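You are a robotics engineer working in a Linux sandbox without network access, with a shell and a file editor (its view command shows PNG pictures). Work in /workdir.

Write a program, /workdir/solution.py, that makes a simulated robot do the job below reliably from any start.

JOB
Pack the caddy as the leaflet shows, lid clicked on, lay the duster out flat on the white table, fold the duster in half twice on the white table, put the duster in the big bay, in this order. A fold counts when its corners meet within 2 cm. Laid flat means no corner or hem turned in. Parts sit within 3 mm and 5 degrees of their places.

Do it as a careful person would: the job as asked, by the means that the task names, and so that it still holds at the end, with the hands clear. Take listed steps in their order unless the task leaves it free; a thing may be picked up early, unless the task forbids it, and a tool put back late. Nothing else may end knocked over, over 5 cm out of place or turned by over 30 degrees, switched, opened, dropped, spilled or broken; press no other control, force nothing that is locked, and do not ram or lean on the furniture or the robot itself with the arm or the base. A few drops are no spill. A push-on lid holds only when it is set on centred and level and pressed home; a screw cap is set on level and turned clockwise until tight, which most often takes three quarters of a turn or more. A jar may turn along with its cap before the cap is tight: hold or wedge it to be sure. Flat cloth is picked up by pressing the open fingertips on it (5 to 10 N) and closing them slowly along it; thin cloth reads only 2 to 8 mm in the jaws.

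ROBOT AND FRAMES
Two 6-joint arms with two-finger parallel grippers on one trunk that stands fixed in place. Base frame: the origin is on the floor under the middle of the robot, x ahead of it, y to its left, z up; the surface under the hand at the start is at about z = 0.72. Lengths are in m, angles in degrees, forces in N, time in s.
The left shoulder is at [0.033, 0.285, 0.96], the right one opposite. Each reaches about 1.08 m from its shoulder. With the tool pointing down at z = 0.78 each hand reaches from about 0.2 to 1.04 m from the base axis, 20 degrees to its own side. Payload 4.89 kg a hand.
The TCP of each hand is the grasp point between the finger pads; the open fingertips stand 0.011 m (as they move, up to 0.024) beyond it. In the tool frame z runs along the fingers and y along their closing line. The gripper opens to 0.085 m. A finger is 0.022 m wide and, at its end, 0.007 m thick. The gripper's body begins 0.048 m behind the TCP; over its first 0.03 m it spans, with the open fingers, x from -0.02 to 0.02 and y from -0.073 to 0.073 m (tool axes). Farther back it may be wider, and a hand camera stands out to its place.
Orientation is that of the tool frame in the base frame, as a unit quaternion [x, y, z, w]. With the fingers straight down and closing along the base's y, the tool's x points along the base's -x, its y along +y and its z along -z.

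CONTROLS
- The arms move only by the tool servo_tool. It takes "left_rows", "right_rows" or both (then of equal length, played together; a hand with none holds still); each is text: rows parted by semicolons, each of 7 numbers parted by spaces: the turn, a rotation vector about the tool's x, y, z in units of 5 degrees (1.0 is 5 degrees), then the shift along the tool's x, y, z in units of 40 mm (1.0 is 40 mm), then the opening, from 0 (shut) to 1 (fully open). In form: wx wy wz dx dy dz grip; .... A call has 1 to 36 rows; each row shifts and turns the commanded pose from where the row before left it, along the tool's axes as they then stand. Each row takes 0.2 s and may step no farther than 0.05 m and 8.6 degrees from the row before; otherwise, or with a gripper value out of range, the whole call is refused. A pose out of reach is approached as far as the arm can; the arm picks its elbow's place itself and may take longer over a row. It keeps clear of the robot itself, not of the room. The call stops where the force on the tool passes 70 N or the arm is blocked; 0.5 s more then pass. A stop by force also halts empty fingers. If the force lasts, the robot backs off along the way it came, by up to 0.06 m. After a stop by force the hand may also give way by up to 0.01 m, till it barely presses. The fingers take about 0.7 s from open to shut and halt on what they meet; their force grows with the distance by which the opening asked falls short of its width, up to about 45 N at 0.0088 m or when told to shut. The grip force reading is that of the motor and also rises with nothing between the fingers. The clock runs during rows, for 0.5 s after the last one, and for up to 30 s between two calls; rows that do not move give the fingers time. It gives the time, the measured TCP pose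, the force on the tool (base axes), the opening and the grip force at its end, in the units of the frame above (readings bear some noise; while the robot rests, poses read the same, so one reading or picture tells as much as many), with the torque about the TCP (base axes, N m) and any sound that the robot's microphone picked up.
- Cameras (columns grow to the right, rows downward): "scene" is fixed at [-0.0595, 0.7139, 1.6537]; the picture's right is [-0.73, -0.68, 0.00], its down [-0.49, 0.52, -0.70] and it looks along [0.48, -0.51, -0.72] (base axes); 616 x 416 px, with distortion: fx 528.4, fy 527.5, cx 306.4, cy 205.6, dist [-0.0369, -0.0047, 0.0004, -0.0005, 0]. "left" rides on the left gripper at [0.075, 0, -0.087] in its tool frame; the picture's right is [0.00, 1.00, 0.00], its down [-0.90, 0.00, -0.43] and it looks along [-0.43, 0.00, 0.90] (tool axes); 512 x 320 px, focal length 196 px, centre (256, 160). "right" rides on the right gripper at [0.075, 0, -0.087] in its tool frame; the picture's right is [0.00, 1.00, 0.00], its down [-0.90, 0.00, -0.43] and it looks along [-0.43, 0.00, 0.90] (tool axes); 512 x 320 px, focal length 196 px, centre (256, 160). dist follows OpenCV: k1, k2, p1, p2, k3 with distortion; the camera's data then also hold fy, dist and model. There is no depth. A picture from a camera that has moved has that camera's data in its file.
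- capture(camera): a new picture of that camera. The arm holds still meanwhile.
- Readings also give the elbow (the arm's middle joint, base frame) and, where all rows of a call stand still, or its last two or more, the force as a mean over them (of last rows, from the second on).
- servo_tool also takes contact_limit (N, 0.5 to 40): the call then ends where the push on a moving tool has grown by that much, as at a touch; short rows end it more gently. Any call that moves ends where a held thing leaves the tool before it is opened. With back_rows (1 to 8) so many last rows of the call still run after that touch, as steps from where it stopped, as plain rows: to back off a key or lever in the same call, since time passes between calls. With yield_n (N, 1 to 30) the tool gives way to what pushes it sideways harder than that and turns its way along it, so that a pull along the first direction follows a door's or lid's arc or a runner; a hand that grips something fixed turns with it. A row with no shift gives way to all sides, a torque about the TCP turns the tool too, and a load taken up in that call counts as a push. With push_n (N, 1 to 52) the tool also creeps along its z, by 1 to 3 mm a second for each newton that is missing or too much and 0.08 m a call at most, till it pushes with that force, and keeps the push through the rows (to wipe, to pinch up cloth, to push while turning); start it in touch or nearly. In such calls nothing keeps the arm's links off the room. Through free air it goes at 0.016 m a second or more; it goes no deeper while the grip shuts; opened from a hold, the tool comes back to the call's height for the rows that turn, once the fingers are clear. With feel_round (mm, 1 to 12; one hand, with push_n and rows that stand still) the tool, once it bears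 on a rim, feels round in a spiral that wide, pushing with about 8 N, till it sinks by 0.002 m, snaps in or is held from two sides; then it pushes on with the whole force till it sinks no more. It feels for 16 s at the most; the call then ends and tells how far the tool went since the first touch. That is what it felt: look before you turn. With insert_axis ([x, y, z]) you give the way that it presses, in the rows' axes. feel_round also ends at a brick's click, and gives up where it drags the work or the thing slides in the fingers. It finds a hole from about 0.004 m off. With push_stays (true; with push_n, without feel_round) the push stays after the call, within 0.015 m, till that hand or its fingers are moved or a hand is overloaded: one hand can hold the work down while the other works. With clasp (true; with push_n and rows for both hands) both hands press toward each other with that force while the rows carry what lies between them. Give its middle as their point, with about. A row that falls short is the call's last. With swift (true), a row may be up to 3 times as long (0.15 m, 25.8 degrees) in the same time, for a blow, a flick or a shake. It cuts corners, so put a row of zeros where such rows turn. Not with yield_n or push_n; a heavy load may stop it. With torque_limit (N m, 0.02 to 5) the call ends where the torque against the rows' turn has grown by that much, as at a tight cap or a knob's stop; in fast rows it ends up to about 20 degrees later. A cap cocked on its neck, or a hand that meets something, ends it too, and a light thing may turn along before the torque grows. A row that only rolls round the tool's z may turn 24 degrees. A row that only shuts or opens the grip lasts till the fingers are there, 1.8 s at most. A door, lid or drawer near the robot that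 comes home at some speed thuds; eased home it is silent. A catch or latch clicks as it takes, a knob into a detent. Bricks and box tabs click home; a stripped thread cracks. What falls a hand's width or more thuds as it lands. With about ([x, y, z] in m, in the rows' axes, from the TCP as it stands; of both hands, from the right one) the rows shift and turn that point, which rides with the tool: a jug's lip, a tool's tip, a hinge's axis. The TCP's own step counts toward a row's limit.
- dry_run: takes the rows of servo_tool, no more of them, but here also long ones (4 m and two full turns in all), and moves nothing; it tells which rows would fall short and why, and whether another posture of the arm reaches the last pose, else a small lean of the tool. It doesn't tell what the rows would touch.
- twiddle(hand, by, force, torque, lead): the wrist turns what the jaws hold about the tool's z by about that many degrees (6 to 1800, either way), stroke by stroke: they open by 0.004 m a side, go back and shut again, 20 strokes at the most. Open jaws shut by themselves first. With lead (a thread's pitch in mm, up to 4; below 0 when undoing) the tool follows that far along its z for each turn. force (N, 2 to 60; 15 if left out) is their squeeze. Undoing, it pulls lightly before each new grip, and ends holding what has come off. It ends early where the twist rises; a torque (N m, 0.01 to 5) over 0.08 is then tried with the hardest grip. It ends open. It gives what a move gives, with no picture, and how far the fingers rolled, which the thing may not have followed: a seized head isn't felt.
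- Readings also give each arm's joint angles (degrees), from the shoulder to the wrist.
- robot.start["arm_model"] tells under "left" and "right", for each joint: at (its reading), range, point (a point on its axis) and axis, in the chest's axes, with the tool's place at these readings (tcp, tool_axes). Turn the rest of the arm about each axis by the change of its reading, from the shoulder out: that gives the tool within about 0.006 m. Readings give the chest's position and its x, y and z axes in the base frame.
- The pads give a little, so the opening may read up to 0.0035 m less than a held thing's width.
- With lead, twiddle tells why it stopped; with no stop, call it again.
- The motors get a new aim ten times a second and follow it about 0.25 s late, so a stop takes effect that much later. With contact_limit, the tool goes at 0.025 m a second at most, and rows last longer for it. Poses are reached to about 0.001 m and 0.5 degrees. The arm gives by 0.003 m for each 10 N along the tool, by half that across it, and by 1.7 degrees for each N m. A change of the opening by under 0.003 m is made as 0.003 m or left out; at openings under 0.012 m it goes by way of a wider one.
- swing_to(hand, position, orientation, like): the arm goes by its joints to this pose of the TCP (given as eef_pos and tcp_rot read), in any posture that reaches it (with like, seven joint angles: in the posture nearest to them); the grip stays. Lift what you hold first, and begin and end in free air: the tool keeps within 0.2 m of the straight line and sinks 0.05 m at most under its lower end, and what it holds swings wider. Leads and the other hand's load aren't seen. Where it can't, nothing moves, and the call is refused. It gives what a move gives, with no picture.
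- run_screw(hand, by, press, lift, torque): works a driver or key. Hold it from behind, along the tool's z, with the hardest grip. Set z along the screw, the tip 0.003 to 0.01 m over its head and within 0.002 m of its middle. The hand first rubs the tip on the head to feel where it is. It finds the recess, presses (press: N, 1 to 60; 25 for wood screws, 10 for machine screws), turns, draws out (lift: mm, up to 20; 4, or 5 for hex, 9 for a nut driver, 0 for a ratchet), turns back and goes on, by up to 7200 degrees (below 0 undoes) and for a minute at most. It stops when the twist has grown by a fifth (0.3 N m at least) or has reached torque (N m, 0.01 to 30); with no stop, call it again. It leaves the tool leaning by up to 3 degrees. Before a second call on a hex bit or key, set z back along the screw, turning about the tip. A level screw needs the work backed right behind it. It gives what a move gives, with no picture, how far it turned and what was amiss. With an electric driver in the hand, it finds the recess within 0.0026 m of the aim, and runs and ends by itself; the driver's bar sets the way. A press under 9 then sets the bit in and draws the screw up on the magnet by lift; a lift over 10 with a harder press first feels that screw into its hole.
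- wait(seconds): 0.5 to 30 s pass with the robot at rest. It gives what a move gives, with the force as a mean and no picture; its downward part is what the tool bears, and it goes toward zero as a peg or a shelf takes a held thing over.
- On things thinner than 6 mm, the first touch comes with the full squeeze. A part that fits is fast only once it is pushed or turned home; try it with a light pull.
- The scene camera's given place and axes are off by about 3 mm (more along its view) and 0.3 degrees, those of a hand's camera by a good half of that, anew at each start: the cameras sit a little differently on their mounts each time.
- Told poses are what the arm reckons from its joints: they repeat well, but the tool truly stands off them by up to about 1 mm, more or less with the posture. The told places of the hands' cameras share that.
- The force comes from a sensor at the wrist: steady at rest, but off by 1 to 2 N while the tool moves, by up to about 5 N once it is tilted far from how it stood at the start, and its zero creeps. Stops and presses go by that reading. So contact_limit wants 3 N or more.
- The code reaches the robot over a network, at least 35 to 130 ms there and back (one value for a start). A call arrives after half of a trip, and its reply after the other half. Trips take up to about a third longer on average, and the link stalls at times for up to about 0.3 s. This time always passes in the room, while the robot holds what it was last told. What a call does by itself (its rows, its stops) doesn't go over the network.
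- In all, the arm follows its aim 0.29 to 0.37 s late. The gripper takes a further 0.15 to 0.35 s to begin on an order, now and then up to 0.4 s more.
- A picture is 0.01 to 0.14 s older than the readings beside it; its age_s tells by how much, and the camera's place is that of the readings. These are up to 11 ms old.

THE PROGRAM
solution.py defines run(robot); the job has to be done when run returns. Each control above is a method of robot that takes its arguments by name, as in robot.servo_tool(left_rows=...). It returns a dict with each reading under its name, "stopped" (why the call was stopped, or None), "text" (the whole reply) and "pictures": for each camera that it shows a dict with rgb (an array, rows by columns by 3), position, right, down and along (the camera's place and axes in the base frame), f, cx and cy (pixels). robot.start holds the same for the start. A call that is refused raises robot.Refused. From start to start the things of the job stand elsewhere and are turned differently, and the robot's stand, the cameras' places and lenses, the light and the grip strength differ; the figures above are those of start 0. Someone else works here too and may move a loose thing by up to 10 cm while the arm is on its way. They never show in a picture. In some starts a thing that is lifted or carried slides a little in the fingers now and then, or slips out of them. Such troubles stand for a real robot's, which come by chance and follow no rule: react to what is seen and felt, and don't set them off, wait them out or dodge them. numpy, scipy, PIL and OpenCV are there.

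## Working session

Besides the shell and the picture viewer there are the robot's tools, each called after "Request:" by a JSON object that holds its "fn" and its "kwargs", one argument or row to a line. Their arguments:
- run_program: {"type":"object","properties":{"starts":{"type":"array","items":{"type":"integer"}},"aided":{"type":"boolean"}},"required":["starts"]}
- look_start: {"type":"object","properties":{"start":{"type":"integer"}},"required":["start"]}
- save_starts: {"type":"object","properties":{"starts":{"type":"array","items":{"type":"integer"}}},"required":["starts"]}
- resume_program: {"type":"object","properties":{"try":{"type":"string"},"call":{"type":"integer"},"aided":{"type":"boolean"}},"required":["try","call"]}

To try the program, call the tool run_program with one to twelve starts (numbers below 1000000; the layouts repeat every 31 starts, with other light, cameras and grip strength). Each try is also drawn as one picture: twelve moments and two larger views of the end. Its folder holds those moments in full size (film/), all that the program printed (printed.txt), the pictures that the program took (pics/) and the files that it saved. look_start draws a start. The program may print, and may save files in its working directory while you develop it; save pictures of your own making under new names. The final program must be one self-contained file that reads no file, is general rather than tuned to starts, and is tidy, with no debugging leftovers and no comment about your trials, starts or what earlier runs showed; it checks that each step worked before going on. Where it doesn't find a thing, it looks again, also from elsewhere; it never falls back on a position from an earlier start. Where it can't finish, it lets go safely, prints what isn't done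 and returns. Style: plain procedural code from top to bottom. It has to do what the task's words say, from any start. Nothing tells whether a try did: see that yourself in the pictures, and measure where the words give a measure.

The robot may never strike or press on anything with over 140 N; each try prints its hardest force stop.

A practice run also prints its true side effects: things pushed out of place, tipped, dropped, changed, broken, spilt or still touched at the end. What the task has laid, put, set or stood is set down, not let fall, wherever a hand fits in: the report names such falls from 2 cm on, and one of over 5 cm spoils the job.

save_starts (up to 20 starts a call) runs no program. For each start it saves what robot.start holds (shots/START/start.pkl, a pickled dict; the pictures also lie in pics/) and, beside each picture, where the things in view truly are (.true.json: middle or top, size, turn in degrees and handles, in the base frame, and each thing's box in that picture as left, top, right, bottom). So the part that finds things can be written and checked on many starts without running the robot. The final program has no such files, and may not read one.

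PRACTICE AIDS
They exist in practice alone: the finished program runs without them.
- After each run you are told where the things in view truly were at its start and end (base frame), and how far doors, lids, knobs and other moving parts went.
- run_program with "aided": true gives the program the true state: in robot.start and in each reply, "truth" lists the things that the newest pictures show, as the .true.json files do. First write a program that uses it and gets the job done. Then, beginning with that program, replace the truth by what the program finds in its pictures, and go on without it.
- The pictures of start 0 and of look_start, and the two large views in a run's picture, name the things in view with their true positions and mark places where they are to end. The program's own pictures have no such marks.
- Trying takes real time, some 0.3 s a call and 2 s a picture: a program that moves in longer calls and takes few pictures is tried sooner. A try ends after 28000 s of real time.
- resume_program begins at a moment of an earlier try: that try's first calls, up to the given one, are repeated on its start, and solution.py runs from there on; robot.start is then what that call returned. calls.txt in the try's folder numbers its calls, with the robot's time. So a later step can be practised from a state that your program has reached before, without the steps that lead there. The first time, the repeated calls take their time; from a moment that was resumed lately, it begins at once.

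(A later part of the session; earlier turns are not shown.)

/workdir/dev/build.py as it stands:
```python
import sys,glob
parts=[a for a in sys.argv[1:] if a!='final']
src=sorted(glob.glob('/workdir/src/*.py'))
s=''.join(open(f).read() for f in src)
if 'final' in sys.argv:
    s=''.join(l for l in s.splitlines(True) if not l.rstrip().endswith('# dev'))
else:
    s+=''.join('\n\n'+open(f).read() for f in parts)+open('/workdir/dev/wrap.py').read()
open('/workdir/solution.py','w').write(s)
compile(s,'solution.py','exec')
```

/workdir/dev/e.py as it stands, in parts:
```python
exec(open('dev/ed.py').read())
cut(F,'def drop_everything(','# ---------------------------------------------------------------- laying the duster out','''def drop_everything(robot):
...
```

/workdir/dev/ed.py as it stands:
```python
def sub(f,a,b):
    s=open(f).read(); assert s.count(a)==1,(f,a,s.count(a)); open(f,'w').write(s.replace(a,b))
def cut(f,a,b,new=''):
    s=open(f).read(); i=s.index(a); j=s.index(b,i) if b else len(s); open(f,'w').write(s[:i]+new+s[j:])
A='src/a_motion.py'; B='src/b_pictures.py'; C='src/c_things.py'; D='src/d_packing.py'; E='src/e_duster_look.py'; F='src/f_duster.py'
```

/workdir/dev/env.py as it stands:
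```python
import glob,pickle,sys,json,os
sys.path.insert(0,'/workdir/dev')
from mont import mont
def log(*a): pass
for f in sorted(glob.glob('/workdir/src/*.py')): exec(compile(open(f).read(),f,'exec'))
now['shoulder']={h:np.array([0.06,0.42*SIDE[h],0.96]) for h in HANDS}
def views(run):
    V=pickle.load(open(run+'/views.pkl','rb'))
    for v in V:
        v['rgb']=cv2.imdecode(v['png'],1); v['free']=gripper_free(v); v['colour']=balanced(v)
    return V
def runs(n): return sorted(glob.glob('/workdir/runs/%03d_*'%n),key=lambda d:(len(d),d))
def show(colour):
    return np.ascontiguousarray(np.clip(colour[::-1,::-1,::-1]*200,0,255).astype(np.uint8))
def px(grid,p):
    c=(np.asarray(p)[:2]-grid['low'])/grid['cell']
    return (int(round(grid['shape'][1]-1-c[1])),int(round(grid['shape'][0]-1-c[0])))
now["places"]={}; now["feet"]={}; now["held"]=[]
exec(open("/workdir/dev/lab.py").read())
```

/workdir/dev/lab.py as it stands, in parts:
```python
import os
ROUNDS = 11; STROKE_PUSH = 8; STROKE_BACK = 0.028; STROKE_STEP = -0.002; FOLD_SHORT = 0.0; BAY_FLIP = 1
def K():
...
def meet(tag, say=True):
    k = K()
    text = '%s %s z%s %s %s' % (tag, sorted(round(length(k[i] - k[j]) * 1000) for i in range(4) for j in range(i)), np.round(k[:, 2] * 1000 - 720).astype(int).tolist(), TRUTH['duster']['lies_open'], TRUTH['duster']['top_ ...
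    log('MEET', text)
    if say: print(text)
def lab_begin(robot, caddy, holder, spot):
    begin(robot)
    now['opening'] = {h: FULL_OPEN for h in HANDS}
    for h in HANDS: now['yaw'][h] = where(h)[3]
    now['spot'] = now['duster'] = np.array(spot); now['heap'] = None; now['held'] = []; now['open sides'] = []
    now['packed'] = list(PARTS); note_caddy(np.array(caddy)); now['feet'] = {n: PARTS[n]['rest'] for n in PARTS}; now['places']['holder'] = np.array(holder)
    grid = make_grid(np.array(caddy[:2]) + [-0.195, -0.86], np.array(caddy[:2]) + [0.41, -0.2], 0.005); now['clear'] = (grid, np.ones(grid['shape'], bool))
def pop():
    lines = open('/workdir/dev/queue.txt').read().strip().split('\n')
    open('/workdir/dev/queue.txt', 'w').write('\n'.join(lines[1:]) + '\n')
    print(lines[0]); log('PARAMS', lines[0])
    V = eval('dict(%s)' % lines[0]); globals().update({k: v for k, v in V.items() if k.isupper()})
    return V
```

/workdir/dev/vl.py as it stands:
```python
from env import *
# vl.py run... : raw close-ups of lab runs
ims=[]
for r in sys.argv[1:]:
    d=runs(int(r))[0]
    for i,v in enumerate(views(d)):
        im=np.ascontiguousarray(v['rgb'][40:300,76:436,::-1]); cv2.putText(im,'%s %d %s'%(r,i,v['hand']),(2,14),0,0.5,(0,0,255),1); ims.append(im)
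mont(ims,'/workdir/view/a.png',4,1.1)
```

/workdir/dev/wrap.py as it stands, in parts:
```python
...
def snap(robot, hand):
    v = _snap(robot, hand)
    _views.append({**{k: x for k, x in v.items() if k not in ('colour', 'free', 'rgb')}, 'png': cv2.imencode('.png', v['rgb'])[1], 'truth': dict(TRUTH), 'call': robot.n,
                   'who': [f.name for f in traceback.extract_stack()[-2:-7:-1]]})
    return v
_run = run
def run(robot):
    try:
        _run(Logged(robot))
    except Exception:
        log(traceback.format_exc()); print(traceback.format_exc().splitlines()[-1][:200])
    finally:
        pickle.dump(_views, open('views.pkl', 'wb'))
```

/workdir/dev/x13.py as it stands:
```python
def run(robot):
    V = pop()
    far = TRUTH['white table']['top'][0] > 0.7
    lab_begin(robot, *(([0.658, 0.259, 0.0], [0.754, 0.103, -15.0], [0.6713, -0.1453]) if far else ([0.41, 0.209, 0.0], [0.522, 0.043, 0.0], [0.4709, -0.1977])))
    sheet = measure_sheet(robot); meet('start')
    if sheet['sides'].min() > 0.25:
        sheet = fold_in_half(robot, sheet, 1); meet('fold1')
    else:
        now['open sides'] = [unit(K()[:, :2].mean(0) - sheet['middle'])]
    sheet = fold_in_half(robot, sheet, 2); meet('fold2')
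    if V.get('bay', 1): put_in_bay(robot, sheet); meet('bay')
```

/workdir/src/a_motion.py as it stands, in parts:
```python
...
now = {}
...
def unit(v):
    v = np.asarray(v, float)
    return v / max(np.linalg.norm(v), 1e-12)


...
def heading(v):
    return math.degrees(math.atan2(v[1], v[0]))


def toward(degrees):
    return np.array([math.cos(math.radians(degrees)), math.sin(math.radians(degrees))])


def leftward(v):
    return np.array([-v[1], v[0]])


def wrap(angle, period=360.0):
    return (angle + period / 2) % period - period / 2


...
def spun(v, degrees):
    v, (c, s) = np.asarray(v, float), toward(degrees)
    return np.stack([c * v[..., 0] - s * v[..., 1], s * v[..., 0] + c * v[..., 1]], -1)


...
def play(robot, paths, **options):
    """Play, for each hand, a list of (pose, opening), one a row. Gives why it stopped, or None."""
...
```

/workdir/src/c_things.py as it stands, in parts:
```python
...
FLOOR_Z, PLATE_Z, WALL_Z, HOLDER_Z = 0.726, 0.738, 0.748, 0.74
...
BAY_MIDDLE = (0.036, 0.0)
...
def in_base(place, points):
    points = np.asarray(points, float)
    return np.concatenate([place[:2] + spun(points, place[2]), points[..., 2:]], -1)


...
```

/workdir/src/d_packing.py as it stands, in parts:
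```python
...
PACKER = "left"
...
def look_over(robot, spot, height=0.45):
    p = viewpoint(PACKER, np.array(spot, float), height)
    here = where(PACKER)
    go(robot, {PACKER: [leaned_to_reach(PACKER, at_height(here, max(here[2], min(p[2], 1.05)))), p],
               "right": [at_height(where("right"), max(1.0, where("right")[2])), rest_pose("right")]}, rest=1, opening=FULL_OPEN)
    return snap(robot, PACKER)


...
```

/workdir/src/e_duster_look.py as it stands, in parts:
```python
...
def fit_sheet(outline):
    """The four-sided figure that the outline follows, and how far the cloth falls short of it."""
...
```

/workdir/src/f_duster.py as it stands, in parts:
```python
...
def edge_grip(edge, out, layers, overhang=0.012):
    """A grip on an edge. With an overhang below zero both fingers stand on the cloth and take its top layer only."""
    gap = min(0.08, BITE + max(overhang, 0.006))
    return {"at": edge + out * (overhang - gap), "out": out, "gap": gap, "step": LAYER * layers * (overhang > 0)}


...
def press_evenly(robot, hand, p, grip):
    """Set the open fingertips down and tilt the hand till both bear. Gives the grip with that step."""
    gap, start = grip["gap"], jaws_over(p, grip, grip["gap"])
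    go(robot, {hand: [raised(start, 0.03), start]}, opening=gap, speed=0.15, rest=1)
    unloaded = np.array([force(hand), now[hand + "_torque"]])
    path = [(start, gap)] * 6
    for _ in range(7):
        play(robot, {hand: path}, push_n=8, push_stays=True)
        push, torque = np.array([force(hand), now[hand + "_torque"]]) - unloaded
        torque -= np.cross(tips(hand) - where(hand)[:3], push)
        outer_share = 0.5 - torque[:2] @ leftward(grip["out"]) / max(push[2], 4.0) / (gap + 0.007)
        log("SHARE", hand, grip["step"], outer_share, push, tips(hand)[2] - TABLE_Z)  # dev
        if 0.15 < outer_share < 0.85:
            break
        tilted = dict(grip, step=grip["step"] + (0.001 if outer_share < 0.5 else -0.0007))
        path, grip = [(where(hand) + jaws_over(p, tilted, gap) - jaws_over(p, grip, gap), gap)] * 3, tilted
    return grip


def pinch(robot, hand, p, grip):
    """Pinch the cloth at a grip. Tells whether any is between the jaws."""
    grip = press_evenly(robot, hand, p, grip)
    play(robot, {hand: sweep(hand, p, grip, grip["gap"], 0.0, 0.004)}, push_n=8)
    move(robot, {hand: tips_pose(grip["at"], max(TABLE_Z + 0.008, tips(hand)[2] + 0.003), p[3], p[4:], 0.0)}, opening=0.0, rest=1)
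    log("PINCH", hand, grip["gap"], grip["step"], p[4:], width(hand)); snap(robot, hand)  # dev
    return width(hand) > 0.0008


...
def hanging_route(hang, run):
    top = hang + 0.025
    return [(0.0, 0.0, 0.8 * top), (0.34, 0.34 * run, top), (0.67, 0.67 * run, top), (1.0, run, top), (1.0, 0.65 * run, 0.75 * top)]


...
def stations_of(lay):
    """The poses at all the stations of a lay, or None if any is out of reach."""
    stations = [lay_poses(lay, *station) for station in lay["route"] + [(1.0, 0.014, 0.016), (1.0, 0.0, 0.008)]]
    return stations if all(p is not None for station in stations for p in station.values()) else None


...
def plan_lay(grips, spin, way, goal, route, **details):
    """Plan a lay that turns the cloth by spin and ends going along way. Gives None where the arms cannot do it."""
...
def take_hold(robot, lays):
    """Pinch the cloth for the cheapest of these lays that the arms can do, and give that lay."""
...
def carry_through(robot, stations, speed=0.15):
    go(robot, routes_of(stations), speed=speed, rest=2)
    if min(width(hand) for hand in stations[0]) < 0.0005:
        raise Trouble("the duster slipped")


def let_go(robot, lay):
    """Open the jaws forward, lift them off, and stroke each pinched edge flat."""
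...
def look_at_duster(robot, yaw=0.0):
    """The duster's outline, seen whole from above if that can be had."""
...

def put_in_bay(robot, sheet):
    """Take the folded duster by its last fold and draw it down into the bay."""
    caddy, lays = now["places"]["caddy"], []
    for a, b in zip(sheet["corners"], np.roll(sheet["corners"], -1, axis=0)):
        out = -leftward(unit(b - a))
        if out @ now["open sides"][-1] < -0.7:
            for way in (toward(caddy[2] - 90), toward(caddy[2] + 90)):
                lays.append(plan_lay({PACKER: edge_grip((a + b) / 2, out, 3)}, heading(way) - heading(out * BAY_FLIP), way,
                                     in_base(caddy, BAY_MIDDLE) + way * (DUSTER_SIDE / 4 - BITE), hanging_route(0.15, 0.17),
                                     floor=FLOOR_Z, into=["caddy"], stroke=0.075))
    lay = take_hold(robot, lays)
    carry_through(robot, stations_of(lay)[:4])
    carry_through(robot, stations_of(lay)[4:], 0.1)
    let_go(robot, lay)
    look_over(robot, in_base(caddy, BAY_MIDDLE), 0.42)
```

```bash
cd /workdir/dev; python3 vl.py 40; grep -v '^   K\|capture\|overhead' ../runs/040_start155/log.txt | cut -c1-200 | sed -n '18,70p'; ./fl 40 | tail -32
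```

```text
PINCH right 0.057 0.0018 [5.7567, 5.5552] 0.0035
#17 648.2 carry_through<fold_in_half   L13[0.4893 -0.1228 0.7998|-134.1 -5.7 -6.0] F[0.4, -0.7, 0.2] w0.0040 R13[0.4016 -0.2131 0.8005|45.8 5.6 5.9] F[0.4, 0.2, -0.5] w0.0035
TARGET left [0.4346, -0.0377] [0.0135, -0.009] [[-0.0018, -0.0027], [-0.0004, -0.0041]]
TARGET right [0.3173, -0.1567] [0.0109, -0.0107] [[-0.0012, -0.1629], [-0.0026, -0.1643]]
#20 651.1 carry_through<fold_in_half   L10[0.4522 -0.0841 0.7537|-134.6 -5.2 -5.7] F[0.5, -1.4, 1.1] w0.0045 R10[0.3644 -0.1726 0.7534|45.4 5.6 5.8] F[0.6, -0.2, 0.2] w0.0040
#23 653.3 let_go<fold_in_half   L6[0.4383 -0.0699 0.7519|-134.6 -5.3 -5.8] F[1.0, -0.4, 0.2] w0.0395 R6[0.3502 -0.1590 0.7518|45.4 5.7 5.7] F[0.4, 0.2, -0.7] w0.0405
#24 654.4 let_go<fold_in_half   L2[0.4381 -0.0699 0.8023|-134.6 -5.2 -5.7] F[1.3, -0.5, -0.6] w0.0395 R2[0.3504 -0.1592 0.8019|45.4 5.7 5.9] F[0.2, 0.3, -1.0] w0.0405
#27 656.5 stroke_flat<let_go   L6[0.4687 -0.1010 0.7554|-134.8 -9.5 -1.3] F[0.6, -0.6, 0.8] w0.0127
#28 658.2 stroke_flat<let_go<fold_in_half {'push_n': 8, 'push_stays': True}  L5[0.4690 -0.1022 0.7492|-134.8 -8.9 -2.0] F[1.8, 0.5, 8.6] w0.0127
#29 662.4 stroke_flat<let_go<fold_in_half {'push_n': 8}  L15[0.4412 -0.0775 0.7352|-134.7 -5.6 -5.4] F[2.2, -2.0, 7.1] w0.0853
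#30 663.5 stroke_flat<let_go<fold_in_half   L2[0.4390 -0.0764 0.7819|-134.6 -6.3 -5.2] F[0.3, -0.9, -0.4] w0.0845
#32 665.5 stroke_flat<let_go   R6[0.3811 -0.1893 0.7563|45.5 1.2 9.8] F[0.1, 0.1, -0.2] w0.0125
#33 667.4 stroke_flat<let_go<fold_in_half {'push_n': 8, 'push_stays': True}  R5[0.3820 -0.1876 0.7479|45.0 2.0 9.8] F[-0.6, -1.4, 10.9] w0.0125
#34 671.5 stroke_flat<let_go<fold_in_half {'push_n': 8}  R15[0.3574 -0.1593 0.7339|45.3 5.3 6.1] F[1.6, -1.6, 7.6] w0.0853
#35 672.6 stroke_flat<let_go<fold_in_half   R2[0.3562 -0.1597 0.7806|45.2 5.1 6.6] F[0.0, 0.3, -0.5] w0.0848
SHEET2 0.2538 [0.1679, 0.1682, 0.1686, 0.1618] [0.0026, 0.0026, 0.0033, 0.005] [0.0005, 0.0005, 0.0011, 0.0014] [0.0035, -0.0028] [[0.3172, -0.1506], [0.4388, -0.2665], [0.5553, -0.1453], [0.429, -0.0
MEET fold2 [1, 5, 20, 20, 23, 23] z[1, 14, 12, 1] 0.27 0.738
#41 dry every row is in reach
LAY 13 0.0 cost 0.2562 way [0.0, -1.0] spin -46.1183 [0.4646, -0.1747, 0.752, 46.1183, 0.0, 0.0]
#42 689.2 take_hold<put_in_bay   L19[0.4622 -0.1754 0.8021|45.5 -0.2 0.1] F[0.8, -0.9, -0.3] w0.0575 R19[0.4493 -0.5696 1.0796|-0.1 -0.2 0.0] F[0.7, 0.3, -0.5] w0.0848
#43 691.0 press_evenly<pinch   L5[0.4855 -0.1943 0.7484|46.4 -1.8 1.6] F[0.5, -0.7, 0.3] w0.0575 T[0.12, 0.07, 0.01]
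#44 692.9 press_evenly<pinch<take_hold<put_in_bay {'push_n': 8, 'push_stays': True}  L6[0.4863 -0.1951 0.7408|46.5 -1.6 1.4] F[-1.1, 0.0, 8.8] w0.0580 T[0.15, 0.0, 0.03]
SHARE left 0.0027 0.6245 [-1.6, 0.7, 8.5] 0.0014
#45 697.0 pinch<take_hold<put_in_bay {'push_n': 8}  L15[0.4682 -0.1782 0.7461|46.3 -5.5 5.4] F[1.8, -3.4, 8.1] w0.0047 T[0.18, 0.08, 0.0]
#46 698.8 pinch<take_hold<put_in_bay   L2[0.4628 -0.1730 0.7482|46.3 -0.5 0.3] F[0.2, -1.6, 0.5] w0.0027 T[0.24, 0.06, 0.01]
PINCH left 0.057 0.0027 [0.0, 0.0] 0.0027
#48 704.8 carry_through<put_in_bay   L26[0.4474 0.3413 0.9239|-0.1 0.3 0.1] F[0.7, -0.9, 0.5] w0.0027
#49 708.6 carry_through<put_in_bay   L15[0.4455 0.1710 0.7598|0.0 -0.1 0.0] F[-0.5, 0.3, 2.9] w0.0027
#51 710.8 let_go<put_in_bay   L6[0.4453 0.1511 0.7571|0.0 -0.1 0.1] F[0.0, -0.1, 0.6] w0.0405
#52 711.9 let_go<put_in_bay   L2[0.4451 0.1515 0.8069|0.0 -0.1 0.1] F[0.1, -1.1, -0.5] w0.0405
#54 713.9 stroke_flat<let_go   L6[0.4454 0.1947 0.7605|0.0 -0.2 -5.8] F[1.2, -0.8, 0.6] w0.0132
#55 715.7 stroke_flat<let_go<put_in_bay {'push_n': 8, 'push_stays': True}  L5[0.4461 0.1943 0.7539|0.0 -0.2 -5.8] F[-0.1, 0.3, 6.5] w0.0135
#56 719.2 stroke_flat<let_go<put_in_bay {'push_n': 8}  L13[0.4462 0.1615 0.7419|0.1 -0.1 -1.4] F[0.7, 2.3, 8.4] w0.0767
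#57 720.2 stroke_flat<let_go<put_in_bay   L2[0.4452 0.1611 0.7893|0.1 -0.1 -1.4] F[0.2, -0.6, -0.7] w0.0752
#59 723.1 look_over<put_in_bay   L10[0.5042 0.2095 1.0413|0.2 -9.8 -0.0] F[0.0, -0.9, -0.9] w0.0853 R10[0.4502 -0.5701 1.0799|-0.1 -0.2 0.1] F[0.4, 0.3, -0.4] w0.0848
MEET bay [23, 29, 32, 49, 49, 67] z[7, 25, 22, 7] 0.23 0.764
  press_evenly w 4.0 58.0 z  0 (-258  145   1) (   3   74  11) (   4   76   5) (-260  144   1)
  pinch        w 4.0  4.0 z  3 (-268   87   1) (   1   72  11) (   2   75   5) (-269   86   1)
  pinch        w 4.0  3.5 z  4 (-269   72   1) (   1   74  11) (   1   76   5) (-270   71   1)
  carry_throug w 4.0  3.5 z 56 ( -96   83   1) (   1   73  62) (   2   75  56) ( -98   81   1)
  carry_throug w 4.5  4.0 z  9 ( -53   80   1) (   1   72  16) (   1   75  10) ( -53   78   1)
  let_go       w39.5 40.5 z  7 ( -33   79   1) (  -3   77  22) (   0   78  23) ( -34   78   1)
  let_go       w39.5 40.5 z 58 ( -33   79   1) (  -3   77  22) (   0   78  23) ( -34   79   1)
  stroke_flat  w12.7 40.5 z 34 ( -78   57   1) ( -49   64  22) ( -45   67  23) ( -79   56   1)
  stroke_flat  w12.7 40.5 z 31 ( -80   56   1) ( -50   64  21) ( -46   66  22) ( -80   55   1)
  stroke_flat  w85.3 40.5 z 24 ( -40   81   1) ( -25   79  15) ( -20   79  13) ( -40   79   1)
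  stroke_flat  w84.5 40.5 z 47 ( -37   82   1) ( -23   81  14) ( -19   80  12) ( -38   80   1)
  stroke_flat  w84.5 12.5 z 25 ( -28   96   1) ( -15   90  14) ( -11   88  12) ( -29   94   1)
  stroke_flat  w84.5 12.5 z 20 ( -28   95   1) ( -15   89  14) ( -11   87  12) ( -29   93   1)
  stroke_flat  w84.5 85.3 z 13 ( -37   80   1) ( -22   79  14) ( -17   80  12) ( -38   79   1)
  stroke_flat  w84.5 84.8 z 37 ( -37   81   1) ( -22   80  14) ( -17   80  12) ( -38   80   1)
  12           w84.5 84.8 z352 ( -11 -152   1) (  -1 -163  14) (   3 -166  12) ( -12 -152   1)
  13           w84.5 84.8 z352 (  -8 -213   1) (   2 -224  14) (   6 -227  12) (  -9 -213   1)
  take_hold    w57.5 84.8 z196 ( -38  337   1) ( -28  326  14) ( -24  323  12) ( -39  337   1)
  press_evenly w57.5 84.8 z170 ( -72  342   1) ( -61  332  14) ( -57  329  12) ( -73  342   1)
  press_evenly w58.0 84.8 z166 ( -72  342   1) ( -62  332  14) ( -58  330  12) ( -74  342   1)
  pinch        w 4.7 84.8 z168 ( -22  342   1) ( -12  330  14) (  -4  328  10) ( -23  341   1)
  pinch        w 2.7 84.8 z169 (  -8  343   1) (   0  332  14) (   6  328  11) (  -9  342   1)
  14           w 2.7 84.8 z169 (  -8  343   1) (   0  332  15) (   6  328  11) (  -9  342   1)
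  carry_throug w 2.7 84.8 z257 ( 100  467  70) (  78  495  87) (  69  499  91) (  83  414  31)
  carry_throug w 2.7 84.8 z175 ( 109  470   8) ( 100  460  21) (  96  455  21) (  74  489   7)
  let_go       w40.5 84.8 z174 ( 109  480   8) ( 101  470  21) (  98  465  22) (  74  499   7)
  let_go       w40.5 84.8 z199 ( 109  480   8) ( 100  471  20) (  98  465  21) (  74  499   7)
  stroke_flat  w13.2 84.8 z176 ( 108  459   8) ( 100  449  20) (  99  443  21) (  74  478   7)
  stroke_flat  w13.5 84.8 z172 ( 108  460   7) (  99  451  21) (  99  446  21) (  72  477   7)
  stroke_flat  w76.7 84.8 z166 ( 109  453   7) ( 106  430  24) ( 102  409  22) (  81  469   7)
  stroke_flat  w75.2 84.8 z190 ( 110  453   7) ( 106  430  25) ( 104  407  22) (  82  469   7)
  look_over    w85.3 84.8 z316 (  47  434   7) (  45  411  25) (  45  388  22) (  18  448   7)
```

View /workdir/view/a.png

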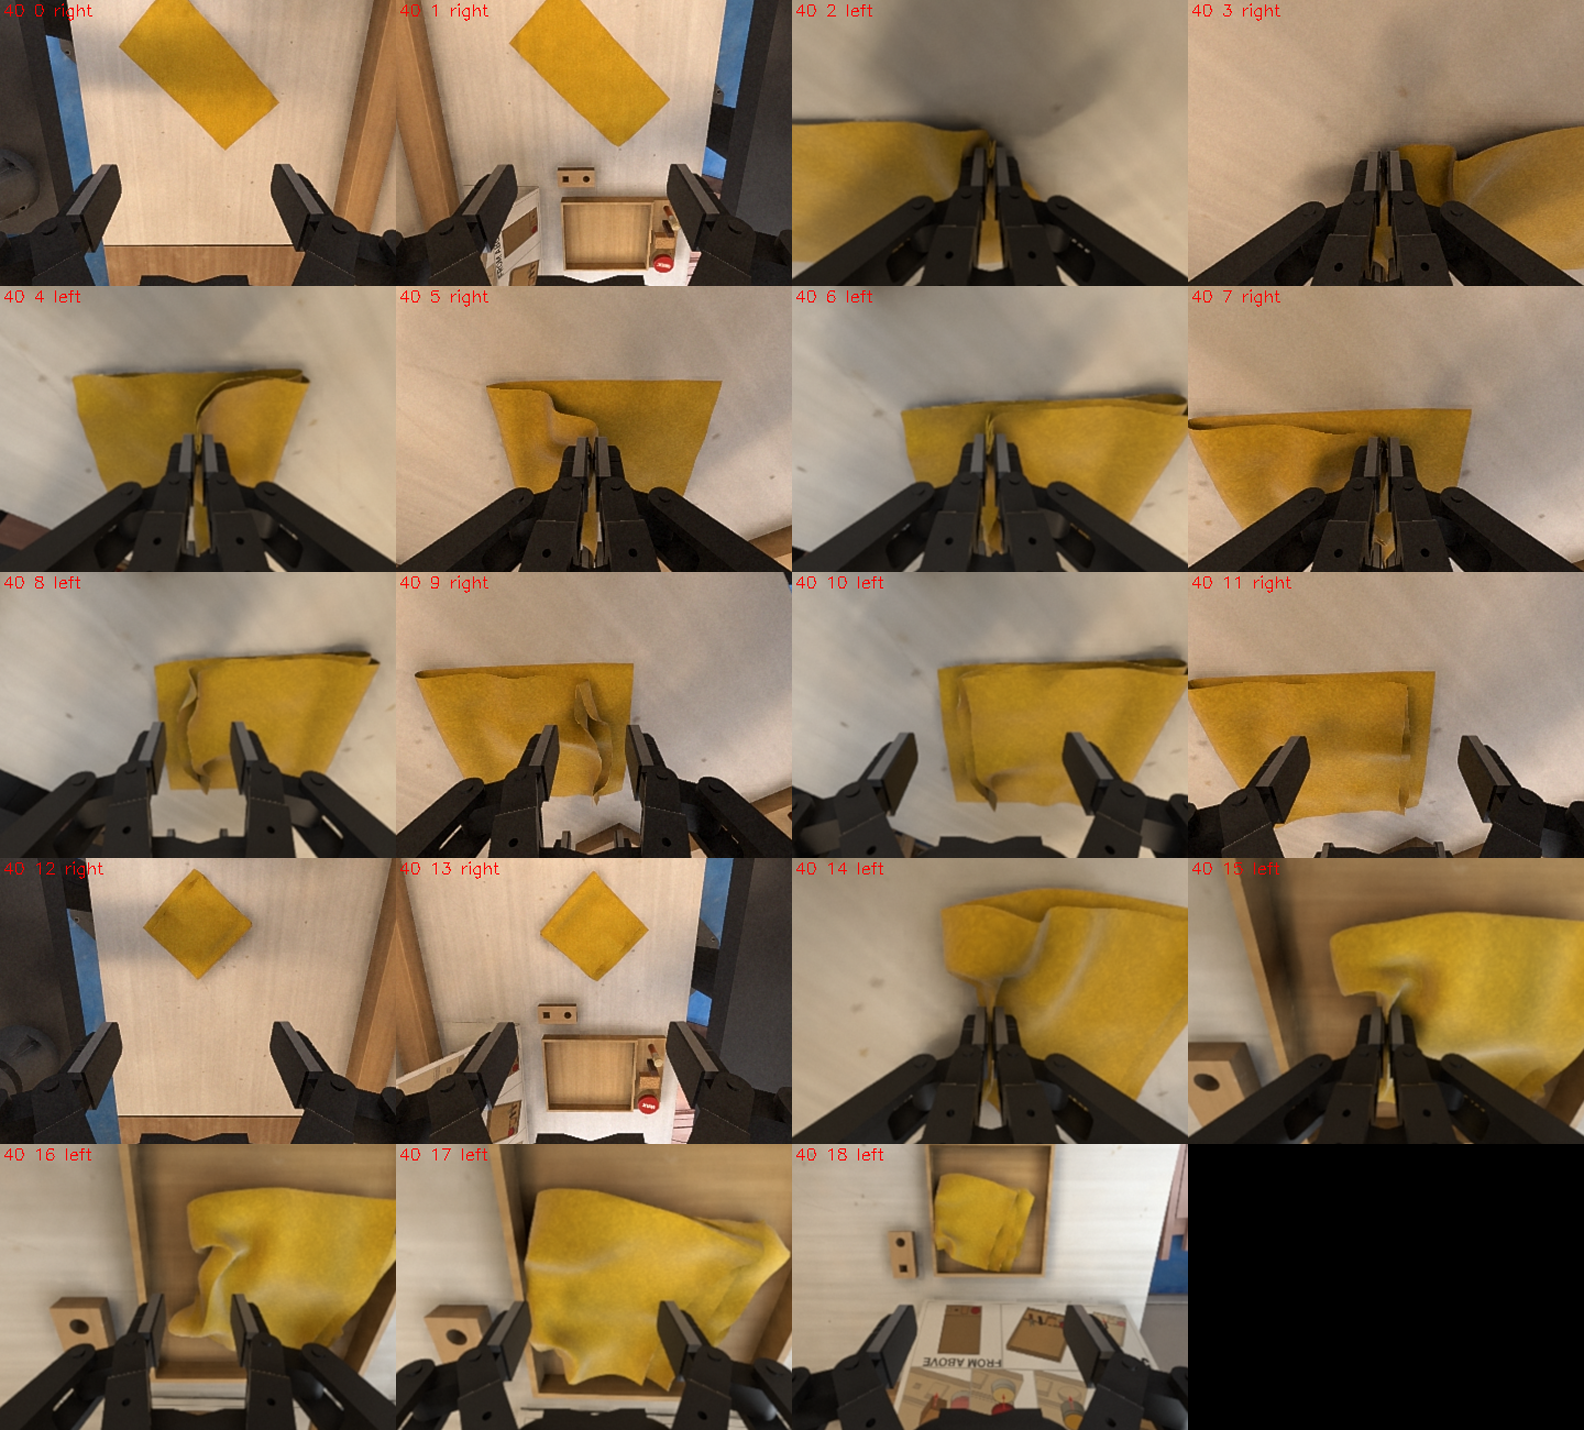

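```bash
cd /workdir
python3 - <<'E'
exec(open('dev/ed.py').read())
cut(F,'def put_in_bay(',None,'''def put_in_bay(robot, sheet):
    """Take the folded duster by all four layers and draw it down into the bay."""
    caddy, lays = now["places"]["caddy"], []
    corners, middle = sheet["corners"], sheet["middle"]
    open_corner = corners[np.argmax(corners @ sum(now["open sides"]))]
    if BAY in "AB":
        out = max((-leftward(unit(b - a)) for a, b in zip(corners, np.roll(corners, -1, axis=0))), key=lambda out: out @ now["open sides"][BAY == "A"])
        edge = middle + out * ((open_corner - middle) @ out)
        edge = edge + (open_corner - edge) * BAY_ALONG
    else:
        edge = open_corner if BAY == "open" else 2 * middle - open_corner
        out = unit(edge - middle)
    grip = edge_grip(edge, out, 2)
    for quarter in range(4):
        spin = wrap(caddy[2] - heading(corners[1] - corners[0]), 90) + 90 * quarter + 90 * (BAY_FLIP < 0 and BAY in "AB") * 0
        way = spun(out, spin) * BAY_FLIP
        reach = (grip["at"] - middle) @ out
        goal = in_base(caddy, BAY_MIDDLE) + way * reach + spun(grip["at"] - middle - out * reach, spin)
        hang = max(np.linalg.norm(corners - grip["at"], axis=1))
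        lays.append(plan_lay({PACKER: grip}, spin, way, goal, hanging_route(hang + 0.01, hang + 0.02), floor=FLOOR_Z, into=["caddy"], stroke=0.072))
    lay = take_hold(robot, lays)
    carry_through(robot, stations_of(lay)[:4])
    snap(robot, PACKER)  # dev
    carry_through(robot, stations_of(lay)[4:], 0.1)
    let_go(robot, lay)
    look_over(robot, in_base(caddy, BAY_MIDDLE), 0.42)
''')
sub('dev/lab.py','FOLD_SHORT = 0.0; BAY_FLIP = 1','FOLD_SHORT = -0.013; BAY_FLIP = 1; BAY = "open"; BAY_ALONG = 0.0')
E
python3 dev/build.py dev/lab.py dev/x13.py; printf 'BAY="open"\nBAY="A"\nBAY="open"\n' > dev/queue.txt
```

```text
(no output)
```

Request:
{"fn": "resume_program", "kwargs": {
  "try": "runs/018_start155",
  "call": 287,
  "aided": true
}}

```text
start 155: the program ran to its end; ended at 725 s after 63 calls; force stops 0; side effects: none; picture: runs/041_start155/film.png
truly, at the start (base frame, m): little wax tin middle [0.292, 0.03, 0.736], turned 120.0 degrees; cork block middle [0.388, 0.03, 0.735], turned -6.0 degrees; dark filler stick middle [0.547, 0.043, 0.755], turned -90.0 degrees; wax brush middle [0.497, 0.043, 0.767], turned -90.0 degrees; red wax lid middle [0.557, -0.063, 0.725], turned 7.0 degrees; duster middle [0.465, -0.226, 0.744], its own corners [[0.505, -0.272, 0.721], [0.454, -0.365, 0.721], [0.537, -0.259, 0.735], [0.399, -0.083, 0.721]], 21% lying open; white table top [0.517, -0.06, 0.72], turned -90.0 degrees; big bay top [0.444, 0.21, 0.725], turned -90.0 degrees; caddy leaflet middle [0.718, 0.28, 0.853], turned -92.0 degrees; brush holder middle [0.522, 0.043, 0.73], turned -90.0 degrees; polishing caddy middle [0.408, 0.21, 0.734], turned -90.0 degrees
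truly, at the end (base frame, m): little wax tin middle [0.297, 0.28, 0.742], turned 98.0 degrees; cork block middle [0.296, 0.217, 0.741], turned -90.0 degrees; dark filler stick middle [0.296, 0.167, 0.756], turned 179.0 degrees; wax brush middle [0.296, 0.126, 0.768], turned -116.0 degrees; red wax lid middle [0.297, 0.28, 0.758], turned -14.0 degrees; duster middle [0.461, 0.184, 0.738], its own corners [[0.385, 0.272, 0.727], [0.373, 0.279, 0.733], [0.373, 0.287, 0.733], [0.448, 0.062, 0.721]], 25% lying open; white table top [0.517, -0.06, 0.72], turned -90.0 degrees; big bay top [0.446, 0.209, 0.725], turned -90.0 degrees; caddy leaflet middle [0.718, 0.28, 0.853], turned -92.0 degrees; polishing caddy middle [0.41, 0.209, 0.734], turned -90.0 degrees; brush holder middle [0.522, 0.043, 0.73], turned -90.0 degrees; upright divider middle [0.453, -0.875, 0.768], turned -90.0 degrees
BAY="open"
start [1, 7, 328, 328, 334, 334] z[1, 2, 1, 1] 0.52 0.73
fold2 [1, 8, 13, 13, 14, 14] z[1, 15, 12, 1] 0.27 0.737
bay [8, 15, 20, 219, 230, 237] z[7, 13, 13, 1] 0.25 0.774
```

Request:
{"fn": "resume_program", "kwargs": {
  "try": "runs/019_start173",
  "call": 238,
  "aided": true
}}

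```text
start 173: the program ran to its end; ended at 590 s after 40 calls; force stops 0; side effects: none; picture: runs/042_start173/film.png
truly, at the start (base frame, m): little wax tin middle [0.769, -0.009, 0.736], turned 12.0 degrees; cork block middle [0.633, 0.043, 0.735], turned -10.0 degrees; dark filler stick middle [0.778, 0.097, 0.755], turned -105.0 degrees; wax brush middle [0.73, 0.109, 0.767], turned -105.0 degrees; red wax lid middle [0.54, 0.081, 0.725], turned 111.0 degrees; duster middle [0.73, -0.173, 0.743], its own corners [[0.766, -0.186, 0.721], [0.723, -0.273, 0.721], [0.75, -0.15, 0.776], [0.714, -0.075, 0.721]], 20% lying open; white table top [0.767, -0.01, 0.72], turned -90.0 degrees; big bay top [0.694, 0.26, 0.725], turned -90.0 degrees; polishing caddy middle [0.658, 0.26, 0.734], turned -90.0 degrees; brush holder middle [0.754, 0.103, 0.73], turned -105.0 degrees; caddy leaflet middle [0.927, 0.359, 0.853], turned -90.0 degrees
truly, at the end (base frame, m): little wax tin middle [0.543, 0.329, 0.742], turned -29.0 degrees; cork block middle [0.542, 0.266, 0.741], turned -90.0 degrees; dark filler stick middle [0.542, 0.217, 0.756], turned 180.0 degrees; wax brush middle [0.543, 0.176, 0.768], turned -125.0 degrees; red wax lid middle [0.543, 0.329, 0.758], turned 90.0 degrees; duster middle [0.692, -0.157, 0.723], its own corners [[0.786, -0.142, 0.73], [0.786, -0.151, 0.723], [0.803, -0.141, 0.722], [0.802, -0.142, 0.721]], 27% lying open; white table top [0.767, -0.01, 0.72], turned -90.0 degrees; big bay top [0.694, 0.259, 0.725], turned -90.0 degrees; brush holder middle [0.754, 0.103, 0.73], turned -105.0 degrees; polishing caddy middle [0.658, 0.259, 0.734], turned -90.0 degrees
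BAY="A"
start [3, 10, 329, 331, 335, 338] z[1, 1, 2, 1] 0.5 0.736
fold2 [2, 11, 18, 18, 19, 20] z[10, 3, 2, 1] 0.27 0.742
<run_path>.Trouble: the duster is out of reach
```

```bash
cd /workdir/dev; python3 vl.py 42; grep -v 'capture\|overhead' ../runs/041_start155/log.txt | cut -c1-180 | sed -n '/MEET fold2/,$p' | head -24; grep  'TARGET\|PINCH\|SHARE\|SHEET2\|LAY\|dry' ../runs/042_start173/log.txt | cut -c1-240; ./fl 42 | tail -22
```

```text
MEET fold2 [1, 8, 13, 13, 14, 14] z[1, 15, 12, 1] 0.27 0.737
#43 dry every row is in reach
LAY 13 0.0 cost 0.2492 way [-0.7053, 0.7089] spin 45.5199 [0.4263, -0.0724, 0.752, -0.6677, 0.0, 0.0]
#44 691.8 take_hold<put_in_bay   L17[0.4242 -0.0745 0.8050|-0.8 -0.1 -0.5] F[1.3, -0.6, -0.1] w0.0575 R17[0.4512 -0.5704 1.0809|0.0 -0.2 -0.1] F[0.6, 0.9, -0.5] w0.0840
   K [[426, -29, 721], [425, -28, 735], [430, -34, 732], [425, -29, 721]] stops so far: 2, the hardest at 70 N
#45 693.6 press_evenly<pinch   L5[0.4270 -0.0429 0.7491|-0.8 -0.0 -1.5] F[0.3, -0.4, 0.1] w0.0575 T[0.06, 0.06, 0.01]
   K [[426, -29, 721], [425, -28, 735], [430, -34, 732], [425, -29, 721]] stops so far: 2, the hardest at 70 N
#46 695.5 press_evenly<pinch<take_hold<put_in_bay {'push_n': 8, 'push_stays': True}  L6[0.4268 -0.0443 0.7409|-0.9 -0.0 -1.8] F[-1.1, -0.9, 6.9] w0.0580 T[-0.02, 0.11, -0.01]
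   K [[428, -29, 721], [425, -28, 734], [430, -34, 731], [426, -29, 721]] stops so far: 2, the hardest at 70 N
SHARE left 0.0018 0.3476 [-1.4, -0.5, 6.8] 0.0015
#47 699.6 pinch<take_hold<put_in_bay {'push_n': 8}  L15[0.4274 -0.0686 0.7462|-0.8 0.1 -7.9] F[1.4, 1.1, 7.7] w0.0045 T[0.19, 0.26, -0.02]
   K [[429, -72, 722], [431, -69, 740], [418, -69, 742], [430, -65, 720]] stops so far: 2, the hardest at 70 N
#48 700.7 pinch<take_hold<put_in_bay   L2[0.4252 -0.0733 0.7488|-0.6 -0.1 -0.2] F[0.6, -0.6, 0.5] w0.0040 T[0.1, 0.1, 0.0]
   K [[427, -73, 725], [429, -73, 742], [416, -73, 744], [437, -58, 721]] stops so far: 2, the hardest at 70 N
PINCH left 0.057 0.0018 [0.0, 0.0] 0.004
#50 705.0 carry_through<put_in_bay   L17[0.5433 0.1108 0.9715|45.0 0.2 0.1] F[-0.3, -0.5, -1.0] w0.0040
   K [[545, 112, 948], [545, 113, 965], [537, 104, 967], [448, 73, 721]] stops so far: 2, the hardest at 70 N
#52 709.6 carry_through<put_in_bay   L18[0.3973 0.2578 0.7586|45.0 0.2 0.1] F[1.7, -0.4, 0.9] w0.0040
   K [[399, 259, 735], [399, 260, 752], [391, 252, 754], [448, 63, 721]] stops so far: 2, the hardest at 70 N
#54 712.0 let_go<put_in_bay   L6[0.3832 0.2720 0.7567|45.0 -0.1 -0.3] F[0.3, -0.7, -0.1] w0.0408
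   K [[386, 272, 727], [376, 279, 735], [376, 279, 736], [448, 63, 721]] stops so far: 2, the hardest at 70 N
#55 713.1 let_go<put_in_bay   L2[0.3836 0.2715 0.8064|45.0 -0.1 -0.0] F[0.2, -0.6, -0.9] w0.0408
   K [[386, 272, 727], [376, 279, 735], [376, 279, 736], [448, 63, 721]] stops so far: 2, the hardest at 70 N
#57 715.1 stroke_flat<let_go   L6[0.4139 0.2408 0.7609|44.5 -3.6 4.3] F[0.5, -0.5, -0.6] w0.0127
SHEET2 0.4869 [0.3252, 0.1598, 0.3299, 0.1634] [0.0011, 0.0005, 0.0022, 0.0107] [0.0029, 0.0012, 0.002, 0.0011] [0.0008, 0.0019] [[0.5041, -0.0954], [0.7344, -0.3249], [0.8478, -0.2123], [0.6165, 0.0231]]
#5 dry every row is in reach
LAY 1 [0.12, 0.0219] cost 5.3668 way [0.7051, -0.7092] spin -1.6663 [0.6384, -0.0193, 0.7533, -133.4997, -5.5068, -5.803] [0.5516, -0.1107, 0.7533, 46.5003, 5.5068, 5.803]
SHARE left 0.0018 0.8153 [0.7, 1.1, 6.8] 0.0015
PINCH left 0.057 0.0018 [-5.5068, -5.803] 0.0024
SHARE right 0.0018 0.8124 [-1.9, -1.0, 7.0] 0.0012
PINCH right 0.057 0.0018 [5.5068, 5.803] 0.0032
TARGET left [0.78, -0.1242] [0.0168, 0.003] [[0.002, -0.0005], [0.002, 0.0023]]
TARGET right [0.6632, -0.2466] [0.0134, -0.0068] [[-0.0025, -0.1685], [-0.0025, -0.1714]]
SHEET2 0.2459 [0.1616, 0.163, 0.1671, 0.1644] [0.0024, 0.002, 0.0063, 0.0051] [0.0006, 0.0038, 0.001, 0.0005] [0.0009, 0.0015] [[0.572, -0.1735], [0.6993, -0.273], [0.8008, -0.1453], [0.6699, -0.0414]]
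  press_evenly w57.3 57.3 z 33 ( -17   73   1) (  -9   79   1) ( 313    5   2) ( 310    3   1)
  press_evenly w57.6 57.3 z 28 ( -16   74   1) (  -9   79   1) ( 312    5   2) ( 310    4   1)
  pinch        w 4.8 57.3 z 30 ( -10   60   0) (   1   61   2) ( 286   71   2) ( 285   69   1)
  pinch        w 2.4 57.3 z 32 (  -9   62   1) (   0   62   6) ( 282   80   2) ( 281   77   1)
  press_evenly w 2.4 57.3 z  5 (  -9   61   1) (   0   63   6) ( 271  142   2) ( 271  139   1)
  press_evenly w 2.4 57.9 z  1 (  -9   60   1) (   0   62   6) ( 272  141   2) ( 271  138   1)
  pinch        w 2.4  8.0 z  4 ( -10   60   1) (   0   61   6) ( 281   79   2) ( 280   76   1)
  pinch        w 2.4  3.2 z  7 ( -10   62   1) (   0   62   6) ( 281   70   2) ( 281   68   1)
  carry_throug w 2.4  3.2 z 54 ( -12   67  43) (   0   61  56) ( 125   97   2) ( 125   94   1)
  carry_throug w 2.4  3.5 z 12 ( -17   66   6) (   0   59  12) (  53   88   2) (  53   85   1)
  6            w 2.4  3.5 z 12 ( -17   66   6) (   0   59  12) (  54   87   2) (  53   85   1)
  let_go       w40.0 40.3 z  7 ( -32   63   7) (  -8   52  31) (  43   81   2) (  43   80   1)
  let_go       w40.0 40.0 z 57 ( -43   62   5) ( -15   50  31) (  43   81   2) (  42   80   1)
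  stroke_flat  w12.8 40.0 z 34 (   0   66   5) (  22   45  30) (  89   54   2) (  88   53   1)
  stroke_flat  w13.1 40.0 z 31 (   0   65   4) (  20   47  28) (  87   55   2) (  87   54   1)
  stroke_flat  w85.6 40.0 z 23 ( -38   69   7) (  40   59   3) (  48   82   2) (  47   80   1)
  stroke_flat  w84.0 40.0 z 46 ( -41   69   5) (  41   61   3) (  49   82   2) (  48   80   1)
  stroke_flat  w84.0 13.1 z 23 ( -42   56   5) (  38   78   3) (  38  100   2) (  38   98   1)
  stroke_flat  w84.0 13.1 z 19 ( -42   56   5) (  38   77   3) (  38   99   2) (  38   97   1)
  stroke_flat  w84.0 85.1 z 12 (  35   74  10) (  41   67   3) (  47   86   2) (  47   84   1)
  12           w84.0 84.0 z351 ( 125 -327  10) ( 122 -336   3) ( 141 -332   2) ( 140 -333   1)
  13           w84.0 84.0 z351 (  77 -376  10) (  73 -385   3) (  93 -382   2) (  92 -383   1)
```

View /workdir/view/a.png

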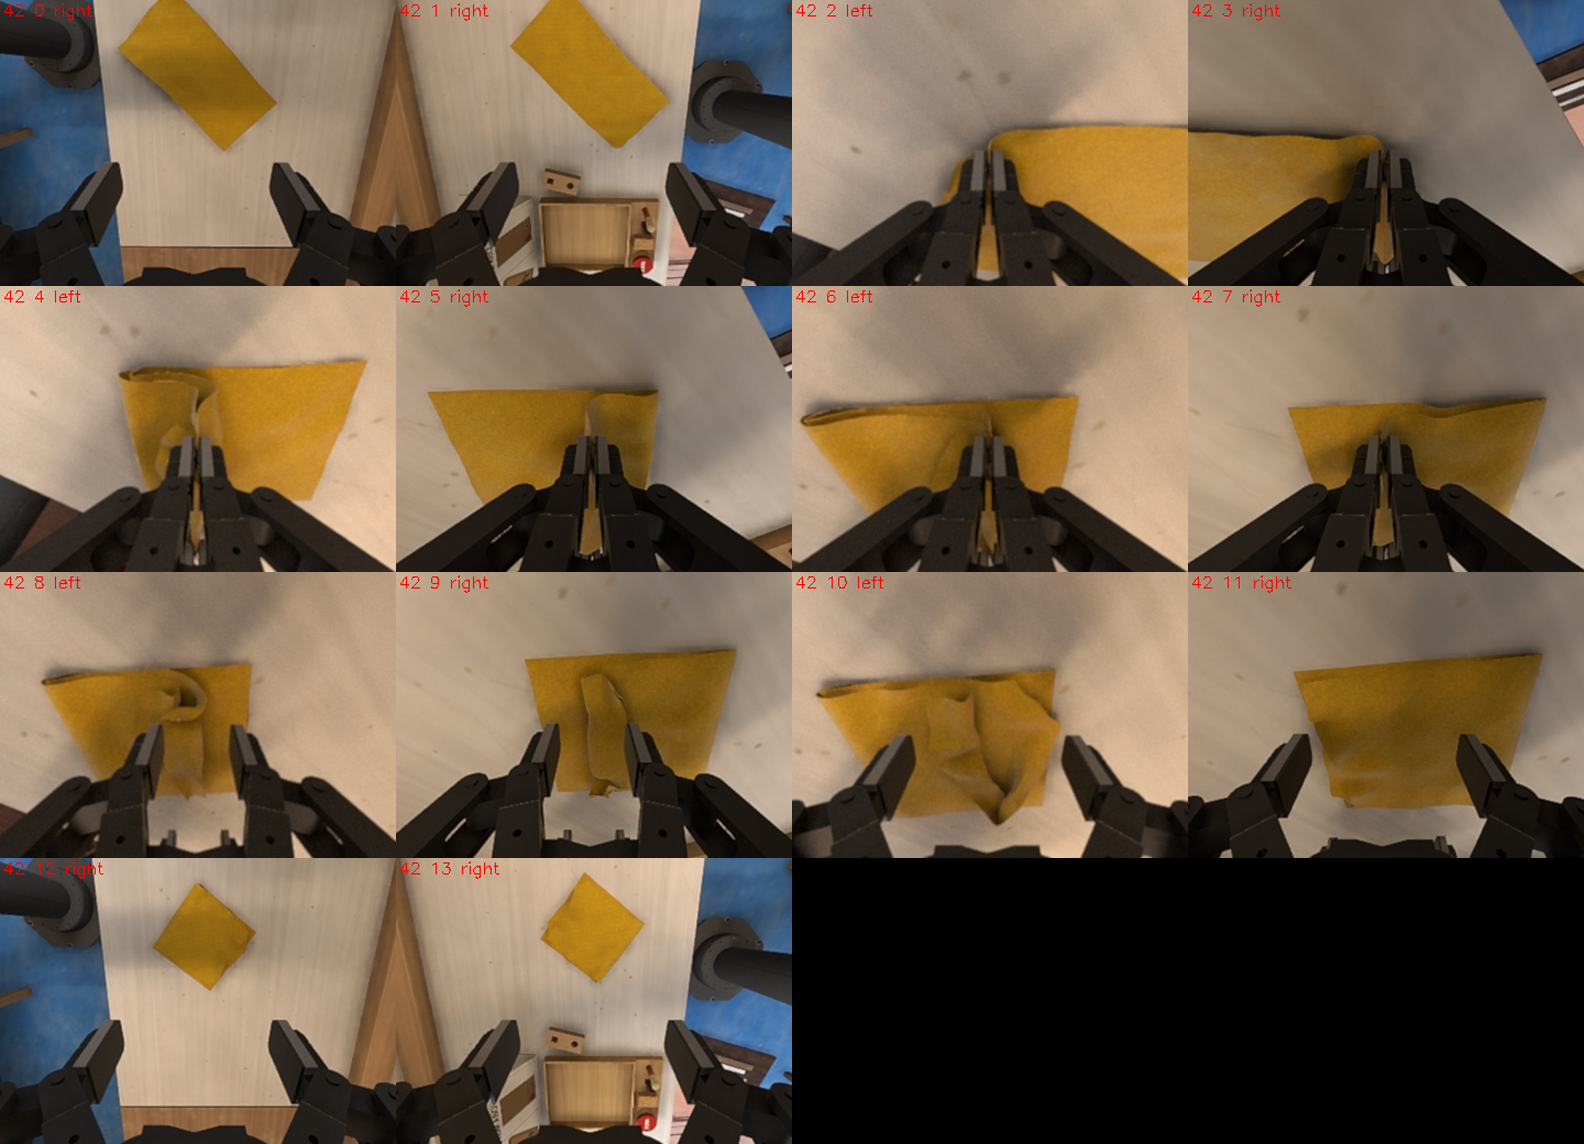

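```bash
cd /workdir
sed -n '1,3p;326,333p' runs/041_start155/calls.txt | cut -c1-150; wc -l runs/041_start155/calls.txt
```

```text
1 2.9 s servo_tool
2 3.0 s capture
3 5.4 s servo_tool
326 680.9 s servo_tool
327 681.0 s capture
328 687.3 s servo_tool
329 687.4 s capture
330 687.7 s dry_run
331 691.8 s servo_tool
332 693.6 s servo_tool
333 695.5 s servo_tool
350 runs/041_start155/calls.txt
```

```bash
cd /workdir; python3 - <<'E'
exec(open('dev/ed.py').read())
sub(F,'play(robot, {hand: path}, push_n=8, push_stays=True)','play(robot, {hand: path}, push_n=PINCH_PUSH, push_stays=True)')
sub(F,'0.0, 0.004)}, push_n=8)','0.0, 0.004)}, push_n=PINCH_PUSH)')
sub(F,'''        if 0.15 < outer_share < 0.85:
            break
        tilted = dict(grip, step=grip["step"] + (0.001 if outer_share < 0.5 else -0.0007))''','''        if abs(outer_share - SHARE) < 0.15:
            break
        tilted = dict(grip, step=grip["step"] + float(np.clip((SHARE - outer_share) * 0.0016, -0.001, 0.001)))''')
sub('dev/lab.py','BAY_ALONG = 0.0','BAY_ALONG = 0.0; PINCH_PUSH = 8; SHARE = 0.35')
open('dev/x14.py','w').write('''def run(robot):
    V = pop()
    lab_begin(robot, [0.41, 0.209, 0.0], [0.522, 0.043, 0.0], [0.43, -0.15])
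    sheet = fit_sheet(look_at_duster(robot, 90.0))
    now['open sides'] = [toward(45), toward(135)]
    put_in_bay(robot, sheet); meet('bay')
''')
E
python3 dev/build.py dev/lab.py dev/x14.py; printf 'BAY="A"\nBAY="closed"\nBAY="B", BAY_ALONG=-0.5\nBAY="open", PINCH_PUSH=14\n' > dev/queue.txt
```

```text
(no output)
```

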